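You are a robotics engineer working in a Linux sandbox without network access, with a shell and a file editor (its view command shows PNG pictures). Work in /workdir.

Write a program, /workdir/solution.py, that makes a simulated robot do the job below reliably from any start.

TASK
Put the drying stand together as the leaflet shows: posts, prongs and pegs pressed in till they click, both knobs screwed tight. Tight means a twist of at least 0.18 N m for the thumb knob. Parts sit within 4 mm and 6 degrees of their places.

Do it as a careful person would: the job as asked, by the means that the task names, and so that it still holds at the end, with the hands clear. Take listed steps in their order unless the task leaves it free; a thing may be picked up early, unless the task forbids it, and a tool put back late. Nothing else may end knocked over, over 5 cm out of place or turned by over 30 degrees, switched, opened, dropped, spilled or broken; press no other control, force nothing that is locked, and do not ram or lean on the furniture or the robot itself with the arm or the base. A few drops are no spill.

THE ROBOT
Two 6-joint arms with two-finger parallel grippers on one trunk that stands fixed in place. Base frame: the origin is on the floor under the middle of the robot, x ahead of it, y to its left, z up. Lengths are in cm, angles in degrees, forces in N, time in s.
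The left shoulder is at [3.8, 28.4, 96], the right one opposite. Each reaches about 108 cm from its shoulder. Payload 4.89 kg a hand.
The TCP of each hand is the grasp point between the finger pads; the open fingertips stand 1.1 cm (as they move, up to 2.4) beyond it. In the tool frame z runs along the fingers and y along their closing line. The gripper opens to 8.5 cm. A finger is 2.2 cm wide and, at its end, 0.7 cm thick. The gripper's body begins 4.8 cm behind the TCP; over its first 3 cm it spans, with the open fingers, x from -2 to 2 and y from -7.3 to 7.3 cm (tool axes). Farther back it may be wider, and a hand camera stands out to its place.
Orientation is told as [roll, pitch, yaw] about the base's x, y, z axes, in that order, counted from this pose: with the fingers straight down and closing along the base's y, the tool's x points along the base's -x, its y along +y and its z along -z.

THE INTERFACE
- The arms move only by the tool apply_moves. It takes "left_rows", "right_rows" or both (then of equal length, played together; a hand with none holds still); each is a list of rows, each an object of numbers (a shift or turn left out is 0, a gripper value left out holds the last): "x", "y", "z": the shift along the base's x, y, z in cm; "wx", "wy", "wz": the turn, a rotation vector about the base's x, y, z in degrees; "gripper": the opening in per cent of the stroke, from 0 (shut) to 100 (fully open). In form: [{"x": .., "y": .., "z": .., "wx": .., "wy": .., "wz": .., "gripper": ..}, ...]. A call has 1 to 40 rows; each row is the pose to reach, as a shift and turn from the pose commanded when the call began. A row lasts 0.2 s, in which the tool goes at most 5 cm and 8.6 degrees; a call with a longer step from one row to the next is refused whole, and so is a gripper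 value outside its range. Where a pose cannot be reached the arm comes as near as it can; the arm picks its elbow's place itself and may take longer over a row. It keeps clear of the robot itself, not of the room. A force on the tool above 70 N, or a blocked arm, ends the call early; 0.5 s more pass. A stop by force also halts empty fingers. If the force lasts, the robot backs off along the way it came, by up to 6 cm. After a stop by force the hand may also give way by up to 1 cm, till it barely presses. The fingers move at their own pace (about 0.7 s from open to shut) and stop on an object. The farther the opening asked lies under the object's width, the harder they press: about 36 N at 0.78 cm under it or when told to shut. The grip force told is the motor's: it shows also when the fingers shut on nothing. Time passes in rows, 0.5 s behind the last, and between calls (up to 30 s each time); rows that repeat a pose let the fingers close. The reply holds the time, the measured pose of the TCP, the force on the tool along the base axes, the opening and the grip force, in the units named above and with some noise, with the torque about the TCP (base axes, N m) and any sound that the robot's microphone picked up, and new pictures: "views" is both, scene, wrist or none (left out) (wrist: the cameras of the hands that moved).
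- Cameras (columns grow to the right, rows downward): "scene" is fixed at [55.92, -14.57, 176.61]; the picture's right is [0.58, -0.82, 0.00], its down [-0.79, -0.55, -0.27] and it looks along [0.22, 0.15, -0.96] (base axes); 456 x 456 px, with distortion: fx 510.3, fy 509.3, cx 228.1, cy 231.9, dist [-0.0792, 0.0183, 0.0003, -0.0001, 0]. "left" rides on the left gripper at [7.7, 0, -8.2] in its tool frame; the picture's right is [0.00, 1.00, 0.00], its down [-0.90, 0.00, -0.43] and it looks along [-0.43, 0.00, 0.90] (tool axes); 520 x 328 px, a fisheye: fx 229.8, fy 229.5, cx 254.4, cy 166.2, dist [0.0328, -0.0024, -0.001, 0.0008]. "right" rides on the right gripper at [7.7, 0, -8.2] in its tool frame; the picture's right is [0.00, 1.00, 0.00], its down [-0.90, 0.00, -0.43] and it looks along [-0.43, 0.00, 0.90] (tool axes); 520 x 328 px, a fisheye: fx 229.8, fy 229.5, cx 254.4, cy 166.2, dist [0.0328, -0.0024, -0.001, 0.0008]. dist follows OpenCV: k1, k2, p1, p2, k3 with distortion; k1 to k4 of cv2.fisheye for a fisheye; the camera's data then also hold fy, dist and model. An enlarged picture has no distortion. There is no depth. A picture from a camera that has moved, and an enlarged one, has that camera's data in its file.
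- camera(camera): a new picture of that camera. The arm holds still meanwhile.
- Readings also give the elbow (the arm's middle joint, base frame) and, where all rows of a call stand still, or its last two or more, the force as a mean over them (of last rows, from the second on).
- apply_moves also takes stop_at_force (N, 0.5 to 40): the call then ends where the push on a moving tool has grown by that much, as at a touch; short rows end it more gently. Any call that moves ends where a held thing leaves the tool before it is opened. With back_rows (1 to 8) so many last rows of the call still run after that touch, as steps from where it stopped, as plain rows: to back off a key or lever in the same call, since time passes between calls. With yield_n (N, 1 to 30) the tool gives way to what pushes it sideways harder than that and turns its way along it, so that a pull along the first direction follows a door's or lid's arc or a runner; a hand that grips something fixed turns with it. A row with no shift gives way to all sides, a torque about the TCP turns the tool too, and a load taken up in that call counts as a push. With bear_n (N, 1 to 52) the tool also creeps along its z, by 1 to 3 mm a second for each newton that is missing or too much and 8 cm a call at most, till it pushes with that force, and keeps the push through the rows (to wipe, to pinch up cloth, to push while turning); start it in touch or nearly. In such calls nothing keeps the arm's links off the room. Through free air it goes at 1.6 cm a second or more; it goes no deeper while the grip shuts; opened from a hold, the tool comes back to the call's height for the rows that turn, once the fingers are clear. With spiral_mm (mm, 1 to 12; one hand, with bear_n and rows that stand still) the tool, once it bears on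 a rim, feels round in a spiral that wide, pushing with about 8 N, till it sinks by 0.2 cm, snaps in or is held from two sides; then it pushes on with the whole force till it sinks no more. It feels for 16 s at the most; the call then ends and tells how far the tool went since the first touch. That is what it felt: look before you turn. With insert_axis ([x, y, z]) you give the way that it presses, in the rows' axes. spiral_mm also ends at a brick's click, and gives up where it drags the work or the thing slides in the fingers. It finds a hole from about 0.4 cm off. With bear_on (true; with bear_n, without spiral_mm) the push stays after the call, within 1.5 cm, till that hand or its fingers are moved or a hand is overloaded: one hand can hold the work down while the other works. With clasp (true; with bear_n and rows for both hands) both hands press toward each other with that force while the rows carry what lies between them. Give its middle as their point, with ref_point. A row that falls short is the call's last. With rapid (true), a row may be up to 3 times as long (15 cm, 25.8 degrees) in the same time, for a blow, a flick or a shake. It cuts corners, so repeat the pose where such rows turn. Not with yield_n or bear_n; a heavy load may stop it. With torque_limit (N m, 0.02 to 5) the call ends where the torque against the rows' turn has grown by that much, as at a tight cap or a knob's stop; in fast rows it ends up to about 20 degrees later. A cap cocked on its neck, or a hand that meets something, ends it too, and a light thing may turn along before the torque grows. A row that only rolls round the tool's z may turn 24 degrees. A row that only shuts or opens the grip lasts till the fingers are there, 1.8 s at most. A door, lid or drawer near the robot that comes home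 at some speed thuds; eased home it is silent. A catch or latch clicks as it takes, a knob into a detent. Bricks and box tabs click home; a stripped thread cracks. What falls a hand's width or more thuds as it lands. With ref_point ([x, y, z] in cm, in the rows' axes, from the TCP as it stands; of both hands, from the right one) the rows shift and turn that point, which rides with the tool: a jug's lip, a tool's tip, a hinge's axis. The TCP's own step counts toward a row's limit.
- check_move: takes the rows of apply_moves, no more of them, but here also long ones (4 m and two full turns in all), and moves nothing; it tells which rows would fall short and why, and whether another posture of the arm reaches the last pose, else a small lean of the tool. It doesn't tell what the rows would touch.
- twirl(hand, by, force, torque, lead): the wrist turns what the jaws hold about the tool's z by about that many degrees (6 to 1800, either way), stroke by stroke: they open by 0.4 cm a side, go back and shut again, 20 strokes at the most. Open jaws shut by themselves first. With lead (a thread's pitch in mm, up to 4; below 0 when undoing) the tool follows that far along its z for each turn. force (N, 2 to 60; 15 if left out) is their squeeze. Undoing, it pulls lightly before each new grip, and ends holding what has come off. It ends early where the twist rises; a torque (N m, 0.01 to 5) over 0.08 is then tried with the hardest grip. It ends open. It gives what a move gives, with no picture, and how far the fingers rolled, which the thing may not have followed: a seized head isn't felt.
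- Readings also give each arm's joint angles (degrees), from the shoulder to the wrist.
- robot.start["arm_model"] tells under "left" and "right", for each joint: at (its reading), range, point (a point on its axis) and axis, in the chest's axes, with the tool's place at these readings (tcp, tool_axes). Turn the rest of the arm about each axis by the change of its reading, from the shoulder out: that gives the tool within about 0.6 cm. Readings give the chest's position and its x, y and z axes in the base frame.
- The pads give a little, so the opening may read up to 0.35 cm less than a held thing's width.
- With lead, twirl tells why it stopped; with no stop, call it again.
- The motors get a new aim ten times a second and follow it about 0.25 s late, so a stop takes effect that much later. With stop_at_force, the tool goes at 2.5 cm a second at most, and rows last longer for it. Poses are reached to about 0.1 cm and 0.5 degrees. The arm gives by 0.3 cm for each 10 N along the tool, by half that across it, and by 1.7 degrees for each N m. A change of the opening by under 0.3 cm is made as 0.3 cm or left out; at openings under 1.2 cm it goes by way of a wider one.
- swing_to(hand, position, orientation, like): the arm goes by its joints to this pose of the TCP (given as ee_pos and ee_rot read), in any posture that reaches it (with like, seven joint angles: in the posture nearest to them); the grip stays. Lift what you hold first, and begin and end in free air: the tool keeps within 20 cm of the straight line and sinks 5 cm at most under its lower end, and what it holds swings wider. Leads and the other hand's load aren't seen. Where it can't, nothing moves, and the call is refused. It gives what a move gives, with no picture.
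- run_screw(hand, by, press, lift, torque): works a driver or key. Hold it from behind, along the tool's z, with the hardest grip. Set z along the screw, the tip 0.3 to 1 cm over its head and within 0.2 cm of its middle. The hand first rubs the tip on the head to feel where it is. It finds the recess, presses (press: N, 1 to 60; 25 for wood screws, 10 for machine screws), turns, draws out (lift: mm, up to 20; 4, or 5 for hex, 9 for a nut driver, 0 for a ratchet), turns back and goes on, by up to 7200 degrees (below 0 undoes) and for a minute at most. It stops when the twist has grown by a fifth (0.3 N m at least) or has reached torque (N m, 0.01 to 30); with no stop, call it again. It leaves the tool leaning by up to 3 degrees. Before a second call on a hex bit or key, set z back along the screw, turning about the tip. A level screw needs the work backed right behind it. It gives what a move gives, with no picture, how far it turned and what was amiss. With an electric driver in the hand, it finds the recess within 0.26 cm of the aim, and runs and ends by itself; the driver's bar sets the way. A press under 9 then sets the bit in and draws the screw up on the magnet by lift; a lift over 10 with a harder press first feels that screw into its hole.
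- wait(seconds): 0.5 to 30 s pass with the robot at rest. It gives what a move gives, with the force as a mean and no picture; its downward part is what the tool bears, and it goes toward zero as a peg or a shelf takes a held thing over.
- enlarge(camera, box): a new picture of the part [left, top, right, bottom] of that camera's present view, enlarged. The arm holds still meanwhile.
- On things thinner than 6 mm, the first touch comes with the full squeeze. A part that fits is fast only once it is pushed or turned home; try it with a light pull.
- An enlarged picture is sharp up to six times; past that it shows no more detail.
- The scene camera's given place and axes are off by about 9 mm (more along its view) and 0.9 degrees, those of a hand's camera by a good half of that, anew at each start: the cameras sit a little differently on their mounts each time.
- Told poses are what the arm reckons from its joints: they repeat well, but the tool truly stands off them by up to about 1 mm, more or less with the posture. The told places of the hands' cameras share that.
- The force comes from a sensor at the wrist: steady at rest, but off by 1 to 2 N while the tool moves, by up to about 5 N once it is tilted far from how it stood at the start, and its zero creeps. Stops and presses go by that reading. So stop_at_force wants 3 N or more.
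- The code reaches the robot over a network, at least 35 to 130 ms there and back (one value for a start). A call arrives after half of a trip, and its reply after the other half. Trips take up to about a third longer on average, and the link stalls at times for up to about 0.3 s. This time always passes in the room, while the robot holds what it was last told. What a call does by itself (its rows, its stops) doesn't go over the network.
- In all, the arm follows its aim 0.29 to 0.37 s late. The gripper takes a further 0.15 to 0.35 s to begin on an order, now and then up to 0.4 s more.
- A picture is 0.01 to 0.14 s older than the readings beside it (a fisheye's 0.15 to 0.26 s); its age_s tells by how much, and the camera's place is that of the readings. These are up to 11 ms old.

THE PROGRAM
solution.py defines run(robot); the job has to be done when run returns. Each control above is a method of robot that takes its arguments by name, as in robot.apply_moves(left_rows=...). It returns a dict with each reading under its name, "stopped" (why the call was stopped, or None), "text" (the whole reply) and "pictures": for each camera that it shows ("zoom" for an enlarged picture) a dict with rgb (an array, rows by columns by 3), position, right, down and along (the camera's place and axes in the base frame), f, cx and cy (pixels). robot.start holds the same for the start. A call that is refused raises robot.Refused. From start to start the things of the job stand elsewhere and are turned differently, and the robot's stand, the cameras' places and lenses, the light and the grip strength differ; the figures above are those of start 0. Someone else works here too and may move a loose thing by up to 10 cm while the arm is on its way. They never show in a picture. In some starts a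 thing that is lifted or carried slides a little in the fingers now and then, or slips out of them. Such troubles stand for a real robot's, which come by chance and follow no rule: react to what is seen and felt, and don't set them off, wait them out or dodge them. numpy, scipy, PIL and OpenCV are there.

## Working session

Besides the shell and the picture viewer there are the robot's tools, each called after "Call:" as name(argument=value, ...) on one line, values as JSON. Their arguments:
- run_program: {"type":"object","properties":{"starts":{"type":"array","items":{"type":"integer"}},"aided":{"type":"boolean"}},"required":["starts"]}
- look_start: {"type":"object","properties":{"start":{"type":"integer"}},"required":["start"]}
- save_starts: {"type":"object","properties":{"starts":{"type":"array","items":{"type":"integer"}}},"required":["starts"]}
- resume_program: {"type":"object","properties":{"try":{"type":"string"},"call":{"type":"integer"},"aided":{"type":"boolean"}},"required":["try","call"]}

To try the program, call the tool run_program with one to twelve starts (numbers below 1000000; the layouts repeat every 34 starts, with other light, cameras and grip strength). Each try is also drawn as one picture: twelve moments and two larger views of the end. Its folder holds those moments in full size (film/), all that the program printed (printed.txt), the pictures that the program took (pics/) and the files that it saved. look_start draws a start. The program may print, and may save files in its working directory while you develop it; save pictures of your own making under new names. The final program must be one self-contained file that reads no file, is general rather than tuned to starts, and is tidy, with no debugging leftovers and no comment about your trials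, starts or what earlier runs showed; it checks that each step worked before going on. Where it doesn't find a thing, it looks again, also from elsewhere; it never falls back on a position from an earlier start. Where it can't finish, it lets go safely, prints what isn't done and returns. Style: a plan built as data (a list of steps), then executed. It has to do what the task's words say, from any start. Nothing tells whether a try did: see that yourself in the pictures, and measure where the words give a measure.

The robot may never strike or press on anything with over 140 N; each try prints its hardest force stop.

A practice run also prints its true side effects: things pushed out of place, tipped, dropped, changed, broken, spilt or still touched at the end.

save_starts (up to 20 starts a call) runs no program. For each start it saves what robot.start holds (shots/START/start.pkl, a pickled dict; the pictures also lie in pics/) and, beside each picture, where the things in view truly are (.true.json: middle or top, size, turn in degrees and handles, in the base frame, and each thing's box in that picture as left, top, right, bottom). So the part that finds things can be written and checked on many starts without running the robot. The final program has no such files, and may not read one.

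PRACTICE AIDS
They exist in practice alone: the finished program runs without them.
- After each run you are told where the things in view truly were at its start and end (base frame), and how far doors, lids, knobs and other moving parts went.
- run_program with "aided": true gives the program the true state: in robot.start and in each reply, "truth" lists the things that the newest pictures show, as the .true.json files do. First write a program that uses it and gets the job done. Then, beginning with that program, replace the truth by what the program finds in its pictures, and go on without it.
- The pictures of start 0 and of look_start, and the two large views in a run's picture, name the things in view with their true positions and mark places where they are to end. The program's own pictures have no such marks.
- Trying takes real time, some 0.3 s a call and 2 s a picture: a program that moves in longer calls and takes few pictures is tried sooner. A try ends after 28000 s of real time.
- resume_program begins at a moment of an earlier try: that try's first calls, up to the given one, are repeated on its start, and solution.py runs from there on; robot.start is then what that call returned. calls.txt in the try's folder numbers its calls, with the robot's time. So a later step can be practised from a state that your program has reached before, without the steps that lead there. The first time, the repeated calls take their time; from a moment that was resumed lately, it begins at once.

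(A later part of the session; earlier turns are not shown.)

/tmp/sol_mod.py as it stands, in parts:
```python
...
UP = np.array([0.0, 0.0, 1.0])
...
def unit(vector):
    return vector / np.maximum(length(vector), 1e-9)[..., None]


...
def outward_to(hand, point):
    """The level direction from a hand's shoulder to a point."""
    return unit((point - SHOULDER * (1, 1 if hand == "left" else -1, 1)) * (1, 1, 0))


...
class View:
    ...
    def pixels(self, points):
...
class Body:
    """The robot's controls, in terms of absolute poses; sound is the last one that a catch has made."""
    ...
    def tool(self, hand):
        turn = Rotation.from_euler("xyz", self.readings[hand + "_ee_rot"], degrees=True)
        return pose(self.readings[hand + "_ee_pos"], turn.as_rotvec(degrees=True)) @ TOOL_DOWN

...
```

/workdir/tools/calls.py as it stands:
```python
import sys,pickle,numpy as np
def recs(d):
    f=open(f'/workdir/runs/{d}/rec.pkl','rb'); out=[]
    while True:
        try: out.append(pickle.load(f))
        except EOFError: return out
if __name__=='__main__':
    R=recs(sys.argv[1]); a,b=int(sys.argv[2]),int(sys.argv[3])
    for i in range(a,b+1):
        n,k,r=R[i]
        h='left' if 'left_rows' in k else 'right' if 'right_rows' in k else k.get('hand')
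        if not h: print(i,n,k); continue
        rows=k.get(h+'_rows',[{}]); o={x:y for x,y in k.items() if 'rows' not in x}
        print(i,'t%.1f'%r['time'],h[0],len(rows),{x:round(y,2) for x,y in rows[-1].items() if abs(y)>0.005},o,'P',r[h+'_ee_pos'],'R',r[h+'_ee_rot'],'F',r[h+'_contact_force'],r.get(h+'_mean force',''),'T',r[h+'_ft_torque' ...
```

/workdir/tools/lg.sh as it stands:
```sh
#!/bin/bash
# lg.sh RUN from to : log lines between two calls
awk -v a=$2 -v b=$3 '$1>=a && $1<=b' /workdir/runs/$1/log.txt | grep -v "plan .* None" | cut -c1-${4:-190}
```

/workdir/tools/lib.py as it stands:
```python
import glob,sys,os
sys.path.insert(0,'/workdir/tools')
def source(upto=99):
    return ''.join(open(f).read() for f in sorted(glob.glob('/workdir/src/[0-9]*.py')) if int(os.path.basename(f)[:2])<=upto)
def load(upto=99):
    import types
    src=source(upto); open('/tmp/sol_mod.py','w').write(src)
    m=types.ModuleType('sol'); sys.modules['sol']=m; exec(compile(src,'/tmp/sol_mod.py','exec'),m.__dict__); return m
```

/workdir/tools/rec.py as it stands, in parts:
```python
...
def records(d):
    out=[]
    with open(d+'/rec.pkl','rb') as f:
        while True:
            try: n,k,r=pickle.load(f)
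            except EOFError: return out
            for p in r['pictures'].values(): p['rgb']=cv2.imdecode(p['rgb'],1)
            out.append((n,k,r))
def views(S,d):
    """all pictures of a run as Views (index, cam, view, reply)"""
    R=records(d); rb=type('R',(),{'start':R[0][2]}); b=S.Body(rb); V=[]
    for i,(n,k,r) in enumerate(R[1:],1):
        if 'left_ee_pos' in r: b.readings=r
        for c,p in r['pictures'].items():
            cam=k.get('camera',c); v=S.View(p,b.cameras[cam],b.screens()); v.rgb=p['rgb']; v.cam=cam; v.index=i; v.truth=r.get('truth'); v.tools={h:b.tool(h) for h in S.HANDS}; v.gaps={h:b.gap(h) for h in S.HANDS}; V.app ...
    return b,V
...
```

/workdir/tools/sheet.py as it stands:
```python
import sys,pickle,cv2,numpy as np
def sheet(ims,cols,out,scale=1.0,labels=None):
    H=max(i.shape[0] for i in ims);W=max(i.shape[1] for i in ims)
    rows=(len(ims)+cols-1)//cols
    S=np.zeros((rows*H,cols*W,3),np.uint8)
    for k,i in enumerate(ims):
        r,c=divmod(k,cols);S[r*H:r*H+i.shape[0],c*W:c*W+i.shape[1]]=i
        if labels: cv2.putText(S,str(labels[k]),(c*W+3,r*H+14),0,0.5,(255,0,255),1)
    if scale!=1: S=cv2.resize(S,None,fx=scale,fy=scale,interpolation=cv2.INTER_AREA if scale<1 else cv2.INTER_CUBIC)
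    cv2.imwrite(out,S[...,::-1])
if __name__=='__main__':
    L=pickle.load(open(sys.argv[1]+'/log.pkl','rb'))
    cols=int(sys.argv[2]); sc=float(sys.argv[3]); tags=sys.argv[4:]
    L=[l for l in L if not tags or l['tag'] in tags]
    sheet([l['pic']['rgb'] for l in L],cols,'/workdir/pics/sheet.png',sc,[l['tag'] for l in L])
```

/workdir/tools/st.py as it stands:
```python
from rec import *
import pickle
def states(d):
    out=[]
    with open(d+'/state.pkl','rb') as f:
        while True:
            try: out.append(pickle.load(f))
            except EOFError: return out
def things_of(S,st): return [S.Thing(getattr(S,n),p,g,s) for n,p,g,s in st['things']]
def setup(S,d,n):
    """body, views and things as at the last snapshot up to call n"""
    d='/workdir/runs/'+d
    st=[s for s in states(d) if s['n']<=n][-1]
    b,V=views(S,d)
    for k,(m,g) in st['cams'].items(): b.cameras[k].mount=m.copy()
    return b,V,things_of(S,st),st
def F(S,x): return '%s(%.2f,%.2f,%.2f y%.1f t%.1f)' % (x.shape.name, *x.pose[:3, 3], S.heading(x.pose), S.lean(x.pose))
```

```bash
cd /workdir; tools/lg.sh 021_start5 105 140 170 | grep -v plan; echo; tools/lg.sh 021_start2 106 125 170| grep -v plan; echo;  tools/lg.sh 021_start1 172 200 170| grep -v plan; echo; tools/lg.sh 021_start12 538 560 170| grep -v plan; grep -h "gone?" runs/021*/log.txt | awk '{print $4,$5}' | sort | tr '\n' ';'
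```

```text
105 t217    more 3.50 z 90.63 F [-1.13 0.36 15.47]
106 t218 !! snap None
106 t218    more 3.50 z 90.55 F [-6.01 0.43 16.68]
110 t225   sits post(93.07,23.43,74.61 y-171.9 t1.3) 0.86 T[92.9, 23.4, 84.3] z74.8 y-83 t0 base(80.28,26.40,74.00 y-172.5 t0.0) T[80.5, 26.5, 76.1] z74.0 y-173 t0
110 t225 == rail
113 t232   gone? prong 0.19
113 t232   gone? holder 0.30
113 t232 TROUBLE the prong is not where it was
113 t232 == rail
116 t239  review [base post post leaflet rail holder knob knob]
120 t251   board [0.36 0.57 0.10 0.62 0.00 0.00 0.85 0.81 0.84 0.86 0.92 0.65 0.98 0.99 0.93 0.96]
120 t251 found board(82.55,-11.64,74.00 y-89.6 t0.0) T[82.5, -11.5, 75.3] z74.0 y-90 t0 q [0.65 0.98 0.99 0.93 0.96]
124 t264   gone? holder 0.32
124 t264   gone? prong 0.19
124 t264 TROUBLE the prong is not where it was
124 t264 == rail
127 t272  review [base post post leaflet rail holder knob knob]
131 t283   board [0.32 0.60 0.11 0.67 0.00 0.01 0.86 0.85 0.85 0.85 0.92 0.66 0.98 0.99 0.96 0.96]
131 t283 found board(82.57,-11.61,74.00 y-89.6 t0.0) T[82.5, -11.5, 75.3] z74.0 y-90 t0 q [0.66 0.98 0.99 0.96 0.96]
135 t296   gone? holder 0.29
135 t296   gone? prong 0.21
138 t302   reach left rail(76.24,-11.41,75.80 y-89.8 t0.0) T[76.2, -11.5, 76.4] z75.8 y-90 t0 q [0.71 0.67] sweep 0.00
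139 t303   grip 45.00 2.20

106 t227 !! snap None
106 t227    more 3.50 z 90.55 F [-4.38 -3.07 16.89]
110 t234   sits post(68.10,21.68,74.71 y7.2 t0.4) 0.97 T[68.1, 21.7, 84.3] z74.8 y-83 t0 base(80.40,18.60,74.00 y7.2 t0.0) T[80.6, 18.7, 76.1] z74.0 y7 t0
110 t234 == rail
114 t248   gone? board 0.38
114 t248   gone? prong 0.15
114 t248   gone? holder 0.38
114 t248 TROUBLE the prong is not where it was
114 t248 == rail
117 t256  review [base post post leaflet rail holder knob knob]
121 t267   board [0.25 0.56 0.09 0.65 0.00 0.00 0.81 0.82 0.78 0.77 0.94 0.65 0.98 0.98 0.97 0.97]
121 t267 found board(82.33,-16.59,74.00 y-90.1 t0.0) T[82.5, -16.5, 75.3] z74.0 y-90 t0 q [0.65 0.98 0.98 0.97 0.97]
125 t280   gone? holder 0.40
125 t280   gone? prong 0.21

172 t480    more 3.50 z 90.40 F [-1.59 -1.22 12.94]
173 t481    more 3.50 z 90.37 F [-1.46 -0.93 14.40]
174 t483 !! snap None
174 t483    more 3.50 z 90.29 F [-3.52 -2.02 15.42]
178 t489   sits post(85.89,9.52,74.79 y-89.6 t0.5) 0.94 T[85.9, 9.5, 84.3] z74.8 y-179 t0 base(81.15,21.46,74.00 y-89.4 t0.0) T[81.2, 21.5, 76.1] z74.0 y-89 t0
178 t489 == post 2
182 t503   gone? holder 0.13
182 t503 TROUBLE the holder is not where it was
182 t503 == post 2
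185 t510  review [base board post post prong prong peg peg leaflet rail knob knob]
191 t525  measure holder(96.46,7.61,74.84 y-0.1 t0.1) -> [0.33 holder(98.90,9.99,74.00 y2.3 t0.0)]
197 t537  measure holder(76.94,1.36,74.81 y-0.3 t0.1) -> [0.27 holder(78.01,1.79,74.00 y-7.2 t0.0)]

541 t1154   sits peg(78.64,22.88,75.83 y-94.6 t0.3) 0.94 T[78.8, 22.9, 80.7] z75.9 y-154 t1 base(82.09,29.19,73.99 y-94.6 t0.0) T[82.3, 29.2, 76.1] z74.0 y-95 t0
541 t1154 == holder
545 t1167 TROUBLE the holder is not where it was
545 t1167 == holder
548 t1173  review [base board post post prong prong peg peg leaflet rail knob knob]
554 t1185   sits None 0.22 None base(82.09,29.19,73.99 y-94.6 t0.0) T[82.3, 29.2, 76.1] z74.0 y-95 t0
560 t1197  measure holder(79.68,-5.57,74.67 y-0.2 t0.1) -> [0.56 holder(79.79,-5.58,74.57 y13.2 t0.6)]
560 t1197 found holder(79.79,-5.58,74.57 y13.2 t0.6) T[79.8, -5.7, 79.2] z74.8 y180 t0 q [0.84 0.42 0.56 0.36 0.27]
base 0.20;base 0.31;base 0.40;board 0.23;board 0.38;holder 0.13;holder 0.21;holder 0.29;holder 0.30;holder 0.32;holder 0.34;holder 0.38;holder 0.39;holder 0.39;holder 0.40;knob 0.29;peg 0.15;peg 0.25;peg 0.25;peg 0.25;peg 0.29;peg 0.31;peg 0.35;peg 0.37;peg 0.38;peg 0.40;peg 0.40;prong 0.15;prong 0.19;prong 0.19;prong 0.21;prong 0.21;prong 0.22;prong 0.32;prong 0.33;prong 0.34;
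```

```bash
cd /workdir/tools; cat > moves.py <<'E'
# list true jumps of things in a recorded aided run (between consecutive sightings)
from rec import *
import sys
for run in sys.argv[1:]:
    R=records('/workdir/runs/'+run); last={}; print('--',run)
    for i,(n,k,r) in enumerate(R):
        for name in set(o['name'] for o in r.get('truth') or []) if r['pictures'] else []:
            objs=[o for o in r['truth'] if o['name']==name]
            for o in objs:
                c=np.array(o['centre']); known=last.setdefault(name,[])
                d=[np.linalg.norm(c-q) for q,_ in known]
                if d and min(d)<.6: known[int(np.argmin(d))]=(c,i); continue
                held=min(np.linalg.norm(c-np.array(r[h+'_ee_pos'])) for h in ('left','right'))<10 if 'left_ee_pos' in r else False
                if i>12 and not held and c[2]<83 and not any(w in name for w in ('post','prong','peg')) or (i>12 and not held and o['tilt']>5 and 'rail' not in name): print(i,'t%.0f'%r.get('time',0),name,o['centre'],'yaw',o['yaw'],'tilt',o['tilt'],'prev',[(q.tolist(),j) for q,j in known[-1:]])
                known.append((c,i))
E
python moves.py 021_start1 021_start2 021_start5 021_start7 021_start9 021_start12 021_start15 | cut -c1-150
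```

```text
-- 021_start1
159 t0 chopstick holder [80.0, 0.0, 77.3] yaw -176.0 tilt 97 prev [([81.3, -6.5, 79.2], 157)]
159 t0 wooden post [84.3, 9.8, 89.8] yaw -180.0 tilt 19 prev [([87.7, -9.0, 87.5], 157)]
259 t0 cloth rail [76.1, -16.5, 79.6] yaw -90.0 tilt 0 prev [([76.2, -16.5, 76.4], 256)]
264 t0 cloth rail [75.6, -8.3, 76.8] yaw -89.0 tilt 6 prev [([76.1, -16.5, 79.6], 259)]
282 t0 chopstick holder [80.9, -0.1, 77.4] yaw -176.0 tilt 91 prev [([80.0, 0.0, 77.3], 279)]
285 t0 cloth rail [75.4, -8.3, 80.0] yaw -89.0 tilt 6 prev [([75.6, -8.3, 76.8], 282)]
312 t0 thumb knob [65.6, -12.9, 78.2] yaw 134.0 tilt 0 prev [([65.6, -12.8, 75.0], 309)]
437 t0 thumb knob [81.6, -16.1, 78.9] yaw -160.0 tilt 3 prev [([85.9, 9.4, 94.0], 434)]
439 t0 thumb knob [68.6, 2.9, 78.1] yaw -166.0 tilt 16 prev [([81.6, -16.1, 78.9], 437)]
450 t0 thumb knob [68.7, 2.7, 75.0] yaw -165.0 tilt 0 prev [([68.6, 2.9, 78.1], 440)]
-- 021_start2Traceback (most recent call last):
  File "/workdir/tools/moves.py", line 14, in <module>
    if i>12 and not held and c[2]<83 and not any(w in name for w in ('post','prong','peg')) or (i>12 and not held and o['tilt']>5 and 'rail' not in name): print(i,'t%.0f'%r.get('time',0),name,o['centre'],'yaw',o['yaw'],'tilt',o['tilt'],'prev',[(q.tolist(),j) for q,j in known[-1:]])
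                                                                                                                                                                                                                  ~^^^^^^^
KeyError: 'yaw'
```

```bash
cd /workdir; tools/lg.sh 021_start1 0 172 170 | grep -v "plan\|more"; python tools/calls.py 021_start1 150 162 | cut -c1-220
```

```text
2 t4 == post 1
5 t9  review []
22 t46 found base(81.20,21.55,74.00 y-89.5 t0.0) T[81.2, 21.5, 76.1] z74.0 y-89 t0 q [0.39 0.49 0.35 0.92 0.90]
26 t60   board [0.10 0.56 0.73 0.84 0.86 0.84 0.80 0.68 0.95 0.73 0.96 0.90 0.98 0.98 0.96 0.94]
26 t60 found board(82.45,-16.49,74.00 y-90.4 t0.0) T[82.5, -16.5, 75.3] z74.0 y-90 t0 q [0.90 0.98 0.98 0.96 0.94]
32 t80  measure rail(76.40,-16.75,75.26 y89.8 t0.1) -> [0.67 rail(76.13,-16.46,75.80 y89.9 t0.0)]
32 t80 found rail(76.13,-16.46,75.80 y89.9 t0.0) T[76.2, -16.5, 76.4] z75.8 y-90 t0 q [0.67 0.19 0.67 0.67 0.67]
38 t96  measure holder(95.35,-9.74,74.96 y0.0 t0.1) -> [0.17 holder(93.66,-10.16,74.00 y-0.8 t0.0)]
44 t108  measure holder(102.61,-14.93,74.87 y-0.0 t0.1) -> [0.20 holder(101.82,-13.06,74.00 y3.0 t0.0)]
50 t122  measure holder(93.03,-8.48,77.57 y-0.1 t0.1) -> [0.24 holder(93.88,-10.73,74.80 y1.7 t8.2)]
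56 t160  measure holder(92.60,-8.23,77.56 y62.0 t90.0) -> [0.27 holder(100.21,-12.87,76.65 y-108.8 t89.4)]
62 t173  measure holder(93.51,-11.41,77.38 y67.7 t90.0) -> [0.29 holder(100.81,-15.90,76.79 y-106.7 t91.2)]
68 t212  measure holder(76.10,8.03,80.26 y90.7 t90.0) -> [0.33 holder(75.37,8.25,80.22 y90.3 t90.2)]
74 t225  measure holder(85.90,-4.66,80.17 y61.7 t90.0) -> [0.30 holder(84.07,-5.18,79.24 y59.0 t89.1)]
83 t247  measure holder(95.23,-9.64,74.96 y-0.0 t0.0) -> [0.23 holder(93.67,-10.55,74.00 y-1.3 t0.0)]
89 t259  measure holder(102.53,-14.91,74.88 y-0.0 t0.0) -> [0.22 holder(101.80,-13.08,74.00 y2.0 t0.0)]
95 t273  measure holder(93.03,-8.47,77.54 y0.0 t0.0) -> [0.18 holder(93.80,-10.00,74.00 y4.0 t0.0)]
101 t310  measure holder(92.60,-8.23,77.56 y62.1 t90.0) -> [0.27 holder(92.73,-6.74,76.71 y63.0 t90.1)]
107 t322  measure holder(79.55,-6.88,77.42 y-0.4 t90.0) -> [0.43 holder(79.98,-14.83,77.54 y179.6 t90.5)]
107 t322 found holder(79.98,-14.83,77.54 y179.6 t90.5) T[81.3, -6.5, 79.2] z74.8 y180 t0 q [0.21 0.43 0.47 0.34 0.27]
113 t335  measure knob(65.27,-12.39,74.74 y0.0 t0.0) -> [0.70 knob(65.56,-12.77,74.00 y-1.5 t0.0)]
113 t335 found knob(65.56,-12.77,74.00 y-1.5 t0.0) T[65.6, -12.8, 75.0] z74.0 y133 t0 q [0.27 0.75 0.00 0.38 0.70]
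119 t347  measure knob(65.26,-12.40,74.74 y0.0 t0.0) -> [0.72 knob(65.56,-12.76,74.00 y-5.4 t0.0)]
125 t366  measure knob(65.90,-11.59,76.28 y-59.1 t90.0) -> [0.57 knob(64.93,-12.94,75.52 y106.7 t116.0)]
134 t391  measure knob(65.26,-12.40,74.74 y0.0 t0.0) -> [0.69 knob(65.55,-12.77,74.00 y0.3 t0.0)]
140 t410  measure knob(65.90,-11.59,76.28 y-59.1 t90.0) -> [0.62 knob(64.95,-12.95,75.50 y106.0 t115.0)]
148 t434  measure knob(81.80,-15.56,74.73 y-0.1 t0.0) -> [0.78 knob(81.79,-16.02,74.79 y-5.7 t16.6)]
148 t434 found knob(81.79,-16.02,74.79 y-5.7 t16.6) T[81.7, -16.2, 75.8] z74.8 y-160 t0 q [0.95 0.51 0.71 0.78 0.59]
151 t442   gone? holder 0.21
154 t448   reach right post(87.81,-8.87,74.80 y89.6 t0.0) T[87.7, -9.0, 84.3] z74.8 y-90 t0 q [0.21 0.82] sweep 0.00
155 t450   grip 26.70 1.79
157 t452   load a [0.93 0.85 0.85] dfoot [0.02 0.06 0.01] rot [-0.20 -0.04 0.03] post(87.87,-8.96,78.04 y89.2 t0.3) T[87.7, -9.0, 87.5] z78.0 y-90 t0 gap 1.79
160 t458   load a [0.26 0.28 0.64] dfoot [4.81 -0.02 0.86] rot [0.30 -18.84 0.02] post(81.08,9.66,80.58 y0.4 t18.8) T[84.3, 9.8, 89.8] z80.5 y-180 t19 gap 1.79
163 t461   load a [0.46 0.59 0.85] dfoot [-0.37 -0.04 -0.23] rot [-0.10 1.99 0.04] post(86.22,9.66,80.10 y0.5 t2.0) T[86.0, 9.7, 89.5] z80.0 y-179 t1 gap 1.79
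166 t466   lined q [0.93 0.94] base(81.15,21.46,74.00 y-89.4 t0.0) sweep 0.00 turn [0.07 -0.18 0.16]
169 t476   down 4.00 -> 0.25 lat [0.07 0.01] F [-0.09 -0.32 1.75]
150 t442.3 r 2 {'gripper': 36.47} {} P [87.68, -12.38, 95.66] R [-0.1, -30.8, 89.3] F [-2.5, 2.2, 0.1] [-2.42, 2.3, 0.13] T [-0.28, -0.31, -0.2] g 3.12  
151 camera {'camera': 'right'}
152 t444.3 r 4 {'x': 0.12, 'y': 1.08, 'z': -1.54} {'stop_at_force': 7} P [87.79, -11.33, 94.13] R [-0.1, -30.8, 89.3] F [-3.2, 2.0, 0.8]  T [-0.29, -0.41, -0.24] g 3.12  
153 t447.6 r 13 {'x': 0.01, 'y': 2.16, 'z': -3.6} {'stop_at_force': 7} P [87.8, -9.18, 90.52] R [-0.1, -30.8, 89.3] F [-3.5, 2.3, 0.8]  T [-0.35, -0.43, -0.26] g 3.12  
154 camera {'camera': 'right'}
155 t449.5 r 2 {} {} P [87.8, -9.19, 90.53] R [0.0, -30.8, 89.2] F [-3.4, 2.5, 1.2] [-3.25, 2.46, 0.84] T [-0.37, -0.38, -0.25] g 1.79  
156 t452.5 r 11 {'z': 3.2} {'stop_at_force': 15} P [87.79, -9.17, 93.73] R [-0.1, -30.8, 89.3] F [-3.0, 2.9, 0.6]  T [-0.43, -0.37, -0.24] g 1.79  
157 camera {'camera': 'right'}
158 t458.2 r 22 {'x': -2.18, 'y': 18.86, 'z': 1.8, 'wx': -0.13, 'wy': -0.18, 'wz': -89.11} {} P [85.62, 9.73, 95.53] R [0.0, -31.1, 0.4] F [-0.4, 0.9, -0.6]  T [-0.12, -0.1, -0.08] g 1.79  
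159 camera {'camera': 'right'}
160 enlarge {'camera': 'right', 'box': [199, 16, 294, 110]}
161 t460.9 r 6 {'x': -0.23, 'y': -0.1, 'z': -0.07, 'wx': 0.46, 'wy': -18.83, 'wz': 0.02} {} P [85.34, 9.6, 95.48] R [0.3, -49.9, 0.3] F [0.4, -0.1, -1.4]  T [0.03, -0.07, 0.0] g 1.79  
162 camera {'camera': 'right'}
```

```bash
cd /workdir/tools; cat > t26.py <<'E'
from st import *
S=load(); globals().update({k:v for k,v in vars(S).items() if not k.startswith('__')})
ims=[]
for s in (1,2,3,4,5,6,7,9,10,12,13,15):
    b,V=views(S,'/workdir/runs/021_start%d'%s)
    v=V[0]; t=[o for o in v.truth if 'holder' in o['name']][0]
    u=v.pixels(np.array(t['centre'])).astype(int)
    ims.append(cv2.resize(v.rgb[u[1]-45:u[1]+45,u[0]-45:u[0]+45],None,fx=4,fy=4,interpolation=cv2.INTER_CUBIC))
sheet(ims,4,'/workdir/pics/sheet.png',1)
E
python t26.py; cd ..; grep -h "measure holder" runs/021_*/log.txt | wc -l; grep "found holder" runs/021_*/log.txt | cut -c6-150
```

```text
32
021_start1/log.txt:107 t322 found holder(79.98,-14.83,77.54 y179.6 t90.5) T[81.3, -6.5, 79.2] z74.8 y180 t0 q [0.21 0.43 0.47 0.34 0.27]
021_start1/log.txt:209 t587 found holder(97.36,16.33,76.74 y18.0 t90.5) T[80.0, 0.0, 77.3] z73.2 y-176 t97 q [0.46 0.86 0.00 0.55 0.43]
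021_start10/log.txt:38 t91 found holder(86.36,-11.45,74.80 y-9.7 t0.0) T[86.3, -11.5, 79.2] z74.8 y-180 t0 q [0.80 0.62 0.68 0.44 0.51]
021_start10/log.txt:514 t1172 found holder(86.35,-11.47,74.80 y-10.0 t0.0) T[86.3, -11.5, 79.2] z74.8 y-180 t0 q [0.81 0.60 0.64 0.46 0.54]
021_start10/log.txt:802 t1842 found holder(86.41,-11.23,74.49 y-21.0 t1.6) T[86.3, -11.5, 79.2] z74.8 y-180 t0 q [0.81 0.58 0.69 0.40 0.44]
021_start12/log.txt:38 t92 found holder(81.14,3.41,74.80 y-2.5 t0.0) T[81.3, 3.5, 79.2] z74.8 y180 t0 q [0.82 0.61 0.66 0.42 0.42]
021_start12/log.txt:560 t1197 found holder(79.79,-5.58,74.57 y13.2 t0.6) T[79.8, -5.7, 79.2] z74.8 y180 t0 q [0.84 0.42 0.56 0.36 0.27]
021_start13/log.txt:38 t94 found holder(81.26,-1.52,74.80 y1.2 t0.0) T[81.3, -1.5, 79.2] z74.8 y180 t0 q [0.74 0.69 0.70 0.38 0.38]
021_start15/log.txt:50 t126 found holder(86.34,-11.58,74.80 y-13.7 t0.0) T[86.3, -11.5, 79.2] z74.8 y180 t0 q [0.68 0.64 0.63 0.42 0.42]
021_start15/log.txt:360 t882 found holder(86.26,-11.55,74.80 y-0.7 t0.0) T[86.3, -11.5, 79.2] z74.8 y180 t0 q [0.65 0.62 0.61 0.39 0.46]
021_start2/log.txt:38 t92 found holder(81.12,-6.52,74.63 y-7.8 t1.0) T[81.3, -6.5, 79.2] z74.8 y180 t0 q [0.76 0.58 0.68 0.39 0.42]
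021_start2/log.txt:336 t852 found holder(81.05,-6.66,74.80 y15.8 t0.0) T[81.3, -6.5, 79.2] z74.8 y-180 t0 q [0.37 0.64 0.71 0.39 0.41]
021_start3/log.txt:38 t92 found holder(81.51,3.77,74.43 y-5.1 t1.2) T[81.3, 3.5, 79.2] z74.8 y180 t0 q [0.68 0.56 0.73 0.46 0.43]
021_start4/log.txt:38 t90 found holder(75.00,10.48,74.42 y-5.4 t0.6) T[74.9, 10.4, 79.2] z74.8 y-78 t0 q [0.61 0.53 0.63 0.44 0.44]
021_start5/log.txt:42 t98 found holder(81.25,-1.58,74.56 y17.4 t0.6) T[81.3, -1.5, 79.2] z74.8 y180 t0 q [0.73 0.52 0.66 0.35 0.34]
021_start6/log.txt:38 t94 found holder(81.43,-1.48,74.80 y-4.2 t0.0) T[81.3, -1.5, 79.2] z74.8 y180 t0 q [0.30 0.70 0.75 0.41 0.40]
021_start7/log.txt:38 t91 found holder(81.25,-11.54,74.80 y-1.9 t0.0) T[81.3, -11.5, 79.2] z74.8 y180 t0 q [0.66 0.60 0.66 0.45 0.39]
021_start9/log.txt:38 t90 found holder(81.25,-1.52,74.80 y6.6 t0.0) T[81.3, -1.5, 79.2] z74.8 y180 t0 q [0.63 0.62 0.57 0.26 0.33]
```

View /workdir/pics/sheet.png

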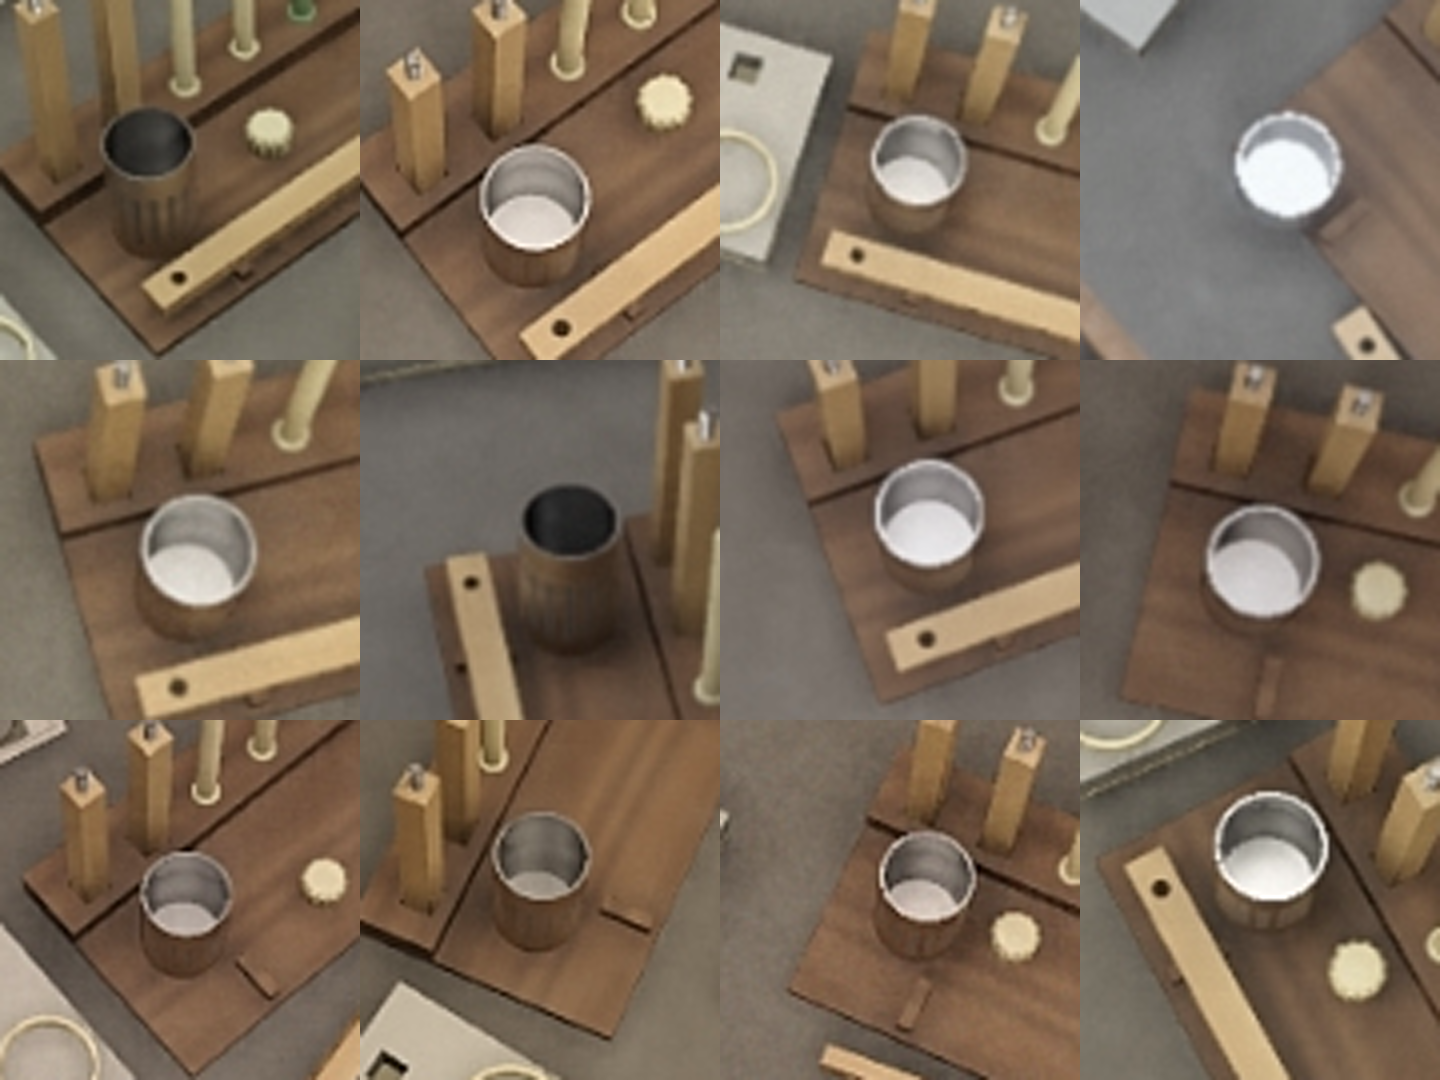

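```bash
cd /workdir; tools/lg.sh 021_start7 78 135 170 | grep -v "more"| head -40; python tools/calls.py 021_start7 85 88 | cut -c1-250; echo; tools/lg.sh 021_start2 568 625 170 | grep -v "more"; python tools/calls.py 021_start2 574 577 | cut -c1-250;  python tools/calls.py 021_start1 258 261 | cut -c1-250
```

```text
83 t181   reach left post(87.76,-13.99,74.80 y-0.3 t0.0) T[87.7, -14.0, 84.3] z74.8 y-90 t0 q [0.83 0.91] sweep 0.00
84 t182   grip 33.40 1.79
86 t185   load a [0.80 0.89 0.76] dfoot [-0.16 0.01 0.08] rot [0.18 0.57 0.01] post(87.89,-13.90,77.90 y-0.7 t0.3) T[87.7, -14.0, 87.5] z78.0 y-90 t0 gap 1.79
87 t188 !! None stopped in row 9 (left hand): the held thing left the tool; the commanded pose is now the measured one
87 t188 TROUBLE stopped in row 9 (left hand): the held thing left the tool; the commanded pose is now the measured one
87 t188 == post 2
91 t195  review [base post leaflet rail holder knob knob]
95 t207   board [0.35 0.12 0.61 0.68 0.00 0.02 0.91 0.87 0.89 0.88 0.88 0.72 0.95 0.96 0.98 0.97]
95 t207 found board(82.46,-21.47,74.00 y-90.5 t0.0) T[82.5, -21.5, 75.3] z74.0 y-90 t0 q [0.72 0.95 0.96 0.98 0.97]
101 t219   sits None 0.00 None base(79.72,13.92,74.00 y-176.3 t0.0) T[79.9, 13.9, 76.1] z74.0 y-176 t0
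107 t238  measure post(91.63,1.54,78.33 y-172.7 t90.0) -> [0.92 post(89.61,18.54,78.17 y7.1 t90.1)]
107 t238 found post(89.61,18.54,78.17 y7.1 t90.1) T[90.5, 10.9, 78.3] z77.4 y163 t90 q [0.74 0.76 0.92 0.30 0.44]
107 t238  plan post [left 0.34 tilt 22.00 [-0.21 0.00 15.72]] 0.0s
107 t238  plan post [left 0.35 tilt 22.00 [-0.21 0.00 15.72]] 0.0s
107 t238  plan post [left 0.33 tilt 22.00 [-0.21 0.00 15.72]] 0.0s
107 t238  plan post [left 0.37 tilt 22.00 [-0.21 0.00 15.72]] 0.0s
107 t238  plan post [left 0.38 tilt 22.00 [-0.21 0.00 15.72]] 0.0s
107 t238  plan post [left 0.40 tilt 22.00 [-0.21 0.00 15.72]] 0.0s
107 t238  plan post [left 0.33 tilt 22.00 [-0.21 0.00 15.72]] 0.0s
107 t238  plan post [left 0.41 tilt 22.00 [-0.21 0.00 15.72]] 0.0s
107 t238  plan post [left 0.43 tilt 22.00 [-0.21 0.00 15.72]] 0.0s
107 t238  plan post [left 0.32 tilt 22.00 [-0.21 0.00 15.72]] 0.0s
107 t238  plan post [left 0.44 tilt 22.00 [-0.21 0.00 15.72]] 0.0s
107 t238  plan post [left 0.31 tilt 22.00 [-0.21 0.00 15.72]] 0.0s
107 t238 TROUBLE no way to take the post to its place
107 t238 == post 2
110 t246  review [base post leaflet rail holder knob knob]
114 t258   board [0.42 0.59 0.13 0.68 0.00 0.02 0.88 0.83 0.89 0.83 0.87 0.73 0.94 0.96 0.98 0.97]
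114 t258 found board(82.46,-21.45,74.00 y-90.6 t0.0) T[82.5, -21.5, 75.3] z74.0 y-90 t0 q [0.73 0.94 0.96 0.98 0.97]
120 t270   sits None 0.00 None base(79.72,13.92,74.00 y-176.3 t0.0) T[79.9, 13.9, 76.1] z74.0 y-176 t0
126 t284  measure post(75.94,-34.98,75.65 y176.5 t90.0) -> [0.74 post(76.11,-18.39,76.32 y0.0 t90.2)]
132 t300  measure post(91.63,1.54,78.33 y-172.7 t90.0) -> [0.76 post(91.70,1.62,78.21 y-173.2 t90.7)]
132 t300 found post(91.70,1.62,78.21 y-173.2 t90.7) T[90.5, 10.9, 78.3] z77.4 y163 t90 q [0.64 0.62 0.76 0.35 0.34]
132 t300  plan post [left 0.34 tilt 22.00 [-0.21 0.00 15.72]] 0.0s
132 t300  plan post [left 0.35 tilt 22.00 [-0.21 0.00 15.72]] 0.0s
132 t300  plan post [left 0.33 tilt 22.00 [-0.21 0.00 15.72]] 0.0s
132 t300  plan post [left 0.37 tilt 22.00 [-0.21 0.00 15.72]] 0.0s
132 t300  plan post [left 0.38 tilt 22.00 [-0.21 0.00 15.72]] 0.0s
132 t300  plan post [left 0.40 tilt 22.00 [-0.21 0.00 15.72]] 0.0s
132 t300  plan post [left 0.33 tilt 22.00 [-0.21 0.00 15.72]] 0.0s
85 t185.3 l 11 {'z': 3.2} {'stop_at_force': 15} P [87.46, -13.98, 93.62] R [0.4, -38.7, -0.9] F [-2.1, 0.5, -1.2]  T [-0.07, -0.29, -0.06] g 1.79  
86 camera {'camera': 'left'}
87 t187.7 l 9 {'x': 4.23, 'y': 24.02, 'z': 1.88, 'wx': 0.16, 'wy': 0.58, 'wz': 3.96} {} P [91.59, 9.96, 95.5] R [0.0, -38.2, 3.3] F [-1.4, -0.2, -0.4]  T [0.0, -0.2, 0.01] g 0.0  stopped in row 9 (left hand): the held thing left the tool; 
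88 t189.0 l 3 {'x': -0.05, 'z': -0.02} {} P [91.59, 9.96, 95.49] R [0.2, -38.2, 3.3] F [-2.1, -0.5, 0.4] [-2.03, -0.37, 0.11] T [0.03, -0.23, 0.01] g 0.0  

572 t1415   reach right prong(87.50,-14.14,75.10 y10.0 t0.0) T[87.7, -14.0, 82.6] z75.1 y-180 t0 q [0.93 0.92] sweep 0.00
573 t1417   grip 36.10 1.27
575 t1420   load a [0.65 0.87 0.87] dfoot [-0.07 0.13 0.17] rot [-0.12 0.23 0.00] prong(87.57,-14.30,78.11 y10.0 t0.3) T[87.7, -14.1, 85.8] z78.3 y180 t0 gap 1.27
576 t1424 !! thud stopped in row 12 (right hand): the held thing left the tool; the commanded pose is now the measured one
576 t1424 TROUBLE stopped in row 12 (right hand): the held thing left the tool; the commanded pose is now the measured one
576 t1424 == prong 2
580 t1431  review [post post rail base prong leaflet holder knob knob]
584 t1442   board [0.49 0.45 0.54 0.40 0.08 0.75 0.00 0.01 0.00 0.00 0.83 0.83 0.92 0.85 0.94 0.93]
584 t1442 found board(82.43,-16.58,74.00 y-90.1 t0.0) T[82.5, -16.5, 75.3] z74.0 y-90 t0 q [0.83 0.92 0.85 0.94 0.93]
590 t1455   sits None 0.06 None base(80.25,19.50,74.00 y7.4 t0.0) T[80.4, 19.6, 76.1] z74.0 y7 t0
596 t1471  measure prong(71.87,11.88,75.73 y24.1 t90.0) -> [0.89 prong(76.98,0.42,74.60 y-154.5 t74.9)]
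596 t1471 found prong(76.98,0.42,74.60 y-154.5 t74.9) T[74.1, 7.1, 76.6] z73.2 y-175 t73 q [0.43 0.47 0.89 0.41 0.43]
596 t1471  plan prong [right 1.54 tilt 64.00 [-2.27 0.00 10.37]] 0.2s
602 t1485   reach right prong(77.02,0.42,74.61 y131.3 t74.9) T[74.1, 7.1, 76.6] z73.2 y-175 t73 q [0.90 0.94] sweep 0.00
603 t1487   grip 35.80 1.31
605 t1490   load a [0.83 0.84 0.85] dfoot [0.07 -0.02 0.02] rot [0.55 -0.27 -0.05] prong(76.96,0.37,77.78 y129.8 t75.0) T[74.0, 7.1, 79.7] z76.3 y-177 t73 gap 1.31
608 t1495   load a [0.91 0.91 0.92] dfoot [0.06 0.04 0.04] rot [0.24 -0.27 -0.00] prong(73.69,15.54,79.70 y77.0 t0.5) T[73.7, 15.5, 87.3] z79.8 y107 t2 gap 1.31
611 t1500   lined q [0.62 0.78] base(80.16,19.26,73.99 y7.6 t0.0) sweep 0.00 turn [0.13 -0.01 0.68]
614 t1509   down 4.00 -> -0.05 lat [0.04 0.01] F [-0.04 -0.01 1.90]
619 t1515 !! snap None
623 t1522   sits prong(73.70,15.56,76.22 y7.5 t0.7) 0.81 T[73.9, 15.7, 83.4] z75.9 y107 t0 base(80.16,19.26,73.99 y7.6 t0.0) T[80.4, 19.6, 76.1] z74.0 y7 t0
623 t1522 == peg 1
623 t1522  plan peg [right 0.92 tilt 31.00 [-0.30 0.00 7.99]] 0.1s
623 t1522  plan peg [right 0.89 tilt 31.00 [-0.30 0.00 7.99]] 0.1s
574 t1420.0 r 11 {'z': 3.2} {'stop_at_force': 15} P [87.24, -14.2, 91.81] R [-0.1, -22.1, 10.0] F [0.2, -1.4, -0.7]  T [0.17, -0.01, 0.06] g 1.27  
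575 camera {'camera': 'right'}
576 t1423.5 r 18 {'x': -13.88, 'y': 29.78, 'z': 1.66, 'wx': -0.21, 'wy': 0.16, 'wz': 27.35} {} P [77.38, 9.49, 97.99] R [-0.6, -21.8, 31.4] F [-0.4, -0.2, -0.4]  T [0.02, -0.1, 0.0] g 0.0 thud stopped in row 12 (right hand): the held thing left the t
577 t1424.8 r 3 {'x': -0.05, 'y': -0.04, 'z': -0.03} {} P [77.34, 9.44, 97.98] R [-0.5, -21.8, 31.4] F [0.4, -0.7, -0.3] [0.06, -0.92, -0.63] T [0.08, 0.0, 0.04] g 0.0  
258 t673.7 l 11 {'z': 3.2} {'stop_at_force': 15} P [76.14, -11.4, 81.1] R [0.2, -0.1, -89.9] F [-1.2, 0.1, -0.5]  T [0.03, -0.16, 0.0] g 2.2  
259 camera {'camera': 'left'}
260 t676.2 l 19 {'x': 9.74, 'y': 38.02, 'z': 16.37, 'wx': 0.24, 'wy': -0.01, 'wz': 0.16} {} P [76.03, -1.18, 87.83] R [0.2, -0.2, -89.9] F [-0.9, -0.4, 0.6]  T [0.06, -0.11, 0.01] g 0.0  stopped in row 7 (left hand): the held thing left the tool; 
261 t677.6 l 3 {'x': -0.03, 'y': -0.02, 'z': -0.05} {} P [76.03, -1.18, 87.84] R [0.2, -0.1, -89.9] F [-0.6, -0.4, 0.4] [-0.72, -0.34, 0.47] T [0.06, -0.06, 0.0] g 0.0  
```

```bash
cd /workdir/tools; cat reach.py; cat ed.py; cat ../shots/0/pics/000_scene.true.json | tr -d ' \n' | cut -c1-2500
```

```text
from lib import *; from layouts import truth,start
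import time
S=load(90); globals().update({k:v for k,v in S.__dict__.items() if k[:2]!="__"})
def world(s):
    W=[]
    sh={'base':BASE,'rail':RAIL,'holder':HOLDER,'post':POST,'knob':KNOB,'prong':PRONG,'peg':PEG}
    for t in truth(s):
        for k,v in sh.items():
            if t['name'].endswith(k):
                c=t['centre']; z=t['foot_top_z'][0]
                if t['tilt']>60: v=RAIL_ON_EDGE
                elif t['tilt']: z=max(z,75 if v is RAIL else 74.8)
                W.append(Thing(v,pose((c[0],c[1],z),(0,0,t['yaw']))))
    p=max((t for t in W if t.shape is POST),key=lambda t:t.pose[1,3])
    by=p.pose[1,3]-12.5
    W.append(Thing(BOARD,pose((p.pose[0,3]-5.2,by,74),(0,0,-90))))
    W.append(Thing(LEAFLET,pose((101,by+20,74),(0,0,-80))))
    return W
if __name__=='__main__':
  for s in map(int,sys.argv[1:]):
    W=world(s); B=[t for t in W if t.shape is BASE][0]; out=[]; t0=time.time()
    for step in make_plan():
        goal=step.goal(B); sol=lambda p:ROOM+[x for t in W if t is not p for x in t.solids]
        parts=[t for t in W if t.shape.name==step.shape.name and t.seat is None]
        ways=[w for w in (plan_transfer(p,goal,sol(p)) for p in parts if p.shape is step.shape) if w]; tag=''
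        if not ways: ways=[w for w in (plan_relay(p,goal,sol(p)) for p in parts) if w]; tag='RELAY'
        if ways:
            w=min(ways,key=lambda w:w.cost); part=w.part; v=w.goal.visit(w.hand,part.shape,w.grip,sol(part))
            out.append('%s%s:%s%d(%.1f)%s'%(tag,step.name[:2],w.hand[0],round(lean(w.grip@TOOL_DOWN)),w.cost,v.sweep or ''))
        else: out.append(step.name+':**NONE**'); part=parts[0]
        part.pose=goal.frame; part.seat=step.seat; part.shape=step.shape
    print(s,' '.join(out),'%.0fs'%(time.time()-t0),flush=True)
def sub(path, old, new):
    path='/workdir/src/'+path; s=open(path).read(); assert s.count(old)==1,(path,s.count(old),old); open(path,'w').write(s.replace(old,new))
def between(path,a,b,new):
    path='/workdir/src/'+path; s=open(path).read(); i=s.index(a); j=s.index(b,i) if b else len(s); open(path,'w').write(s[:i]+new+s[j:])
{"time_s":0.0,"things":[{"name":"dryingstandbase","centre":[81.4,21.4,76.1],"size":[34.0,14.0,4.3],"yaw":-91.0,"tilt":0,"foot_top_z":[74.0,78.3],"box":[72,99,241,242]},{"name":"clothrail","centre":[76.2,-16.5,76.4],"size":[28.0,2.2,1.2],"yaw":-90.0,"tilt":0,"foot_top_z":[75.8,77.0],"box":[231,247,358,339]},{"name":"chopstickholder","centre":[82.3,-2.0,79.2],"size":[5.4,5.4,8.8],"yaw":1.0,"tilt":0,"foot_top_z":[74.8,83.6],"box":[237,202,266,240]},{"name":"woodenpost","centre":[87.7,-4.0,84.3],"size":[1.8,1.8,19.0],"yaw":-90.0,"tilt":0,"foot_top_z":[74.8,93.8],"box":[267,177,288,217]},{"name":"thumbknob","centre":[70.6,-14.7,75.0],"size":[3.0,2.9,2.0],"yaw":-93.0,"tilt":0,"foot_top_z":[74.0,76.0],"box":[262,303,277,319]},{"name":"woodenpost","centre":[87.7,-9.0,84.3],"size":[1.8,1.8,19.0],"yaw":-90.0,"tilt":0,"foot_top_z":[74.8,93.8],"box":[288,192,312,230]},{"name":"thumbknob","centre":[80.2,-14.7,75.8],"size":[3.0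,2.9,2.0],"yaw":178.0,"tilt":0,"foot_top_z":[74.8,76.8],"box":[289,262,305,279]},{"name":"bottleprong","centre":[87.7,-14.0,82.6],"size":[1.9,1.9,15.0],"yaw":180.0,"tilt":0,"foot_top_z":[75.1,90.1],"box":[310,215,331,242]},{"name":"bottleprong","centre":[87.7,-19.0,82.6],"size":[1.9,1.9,15.0],"yaw":-180.0,"tilt":0,"foot_top_z":[75.1,90.1],"box":[331,231,354,256]},{"name":"glasspeg","centre":[87.7,-24.0,79.8],"size":[1.9,1.9,9.5],"yaw":-180.0,"tilt":0,"foot_top_z":[75.1,84.6],"box":[353,255,371,271]},{"name":"glasspeg","centre":[87.7,-29.0,79.8],"size":[1.9,1.9,9.5],"yaw":-180.0,"tilt":0,"foot_top_z":[75.1,84.6],"box":[374,270,394,285]}]}
```

```bash
cd /workdir/tools; cat > t27.py <<'E'
from st import *
import re
S=load(); globals().update({k:v for k,v in vars(S).items() if not k.startswith('__')})
rows=[]
for s in (1,2,3,4,5,6,7,9,10,12,13,15):
    d='/workdir/runs/021_start%d'%s; R=records(d); b=Body(type('R',(),{'start':R[0][2]}))
    L=open(d+'/log.txt').read().split('\n'); seq=[]; step=''
    for l in L+['x']:
        if ' == ' in l: step=l.split('== ')[1]
        m=re.match(r'(\d+) t\d+    more (\S+) z \S+ F \[(.*)\]',l)
        if m and float(m.group(2))>0 and 'knob' not in step: seq.append((int(m.group(1)),[float(x) for x in m.group(3).split()]))
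        elif seq and '!!' not in l:
            seq=seq[:-1]
            if len(seq)>=2:
                n,Fv=seq[-1]; k=R[n][1]; h='left' if 'left_rows' in k else 'right'; b.readings=R[n][2]; T=b.tool(h); z=T[:3,2]; u=unit(z*(1,1,0)); o=outward_to(h,T[:3,3])
                Fv=np.array(Fv); rows.append((np.degrees(np.arccos(-z[2])),Fv@u/Fv[2],Fv@np.cross(UP,u)/Fv[2],Fv@o/Fv[2],Fv@np.cross(UP,o)/Fv[2],u@o,step[:4]))
            seq=[]
for k in ('post','pron','peg '):
    A=np.array([r[:6] for r in rows if r[6]==k]); print(k,len(A),'tilt, along, across, outward, side, u.o',A.mean(0).round(2),A.std(0).round(2))
E
python t27.py
```

```text
post 24 tilt, along, across, outward, side, u.o [ 2.491e+01 -1.100e-01  1.000e-02 -1.100e-01  1.000e-02  9.300e-01] [7.84 0.06 0.05 0.05 0.04 0.07]
pron 18 tilt, along, across, outward, side, u.o [ 2.936e+01 -1.100e-01 -0.000e+00 -1.100e-01 -1.000e-02  9.100e-01] [11.87  0.04  0.06  0.04  0.05  0.25]
peg  17 tilt, along, across, outward, side, u.o [ 2.761e+01 -1.600e-01  2.000e-02 -1.700e-01  1.000e-02  7.100e-01] [6.52 0.11 0.07 0.09 0.07 0.53]
```

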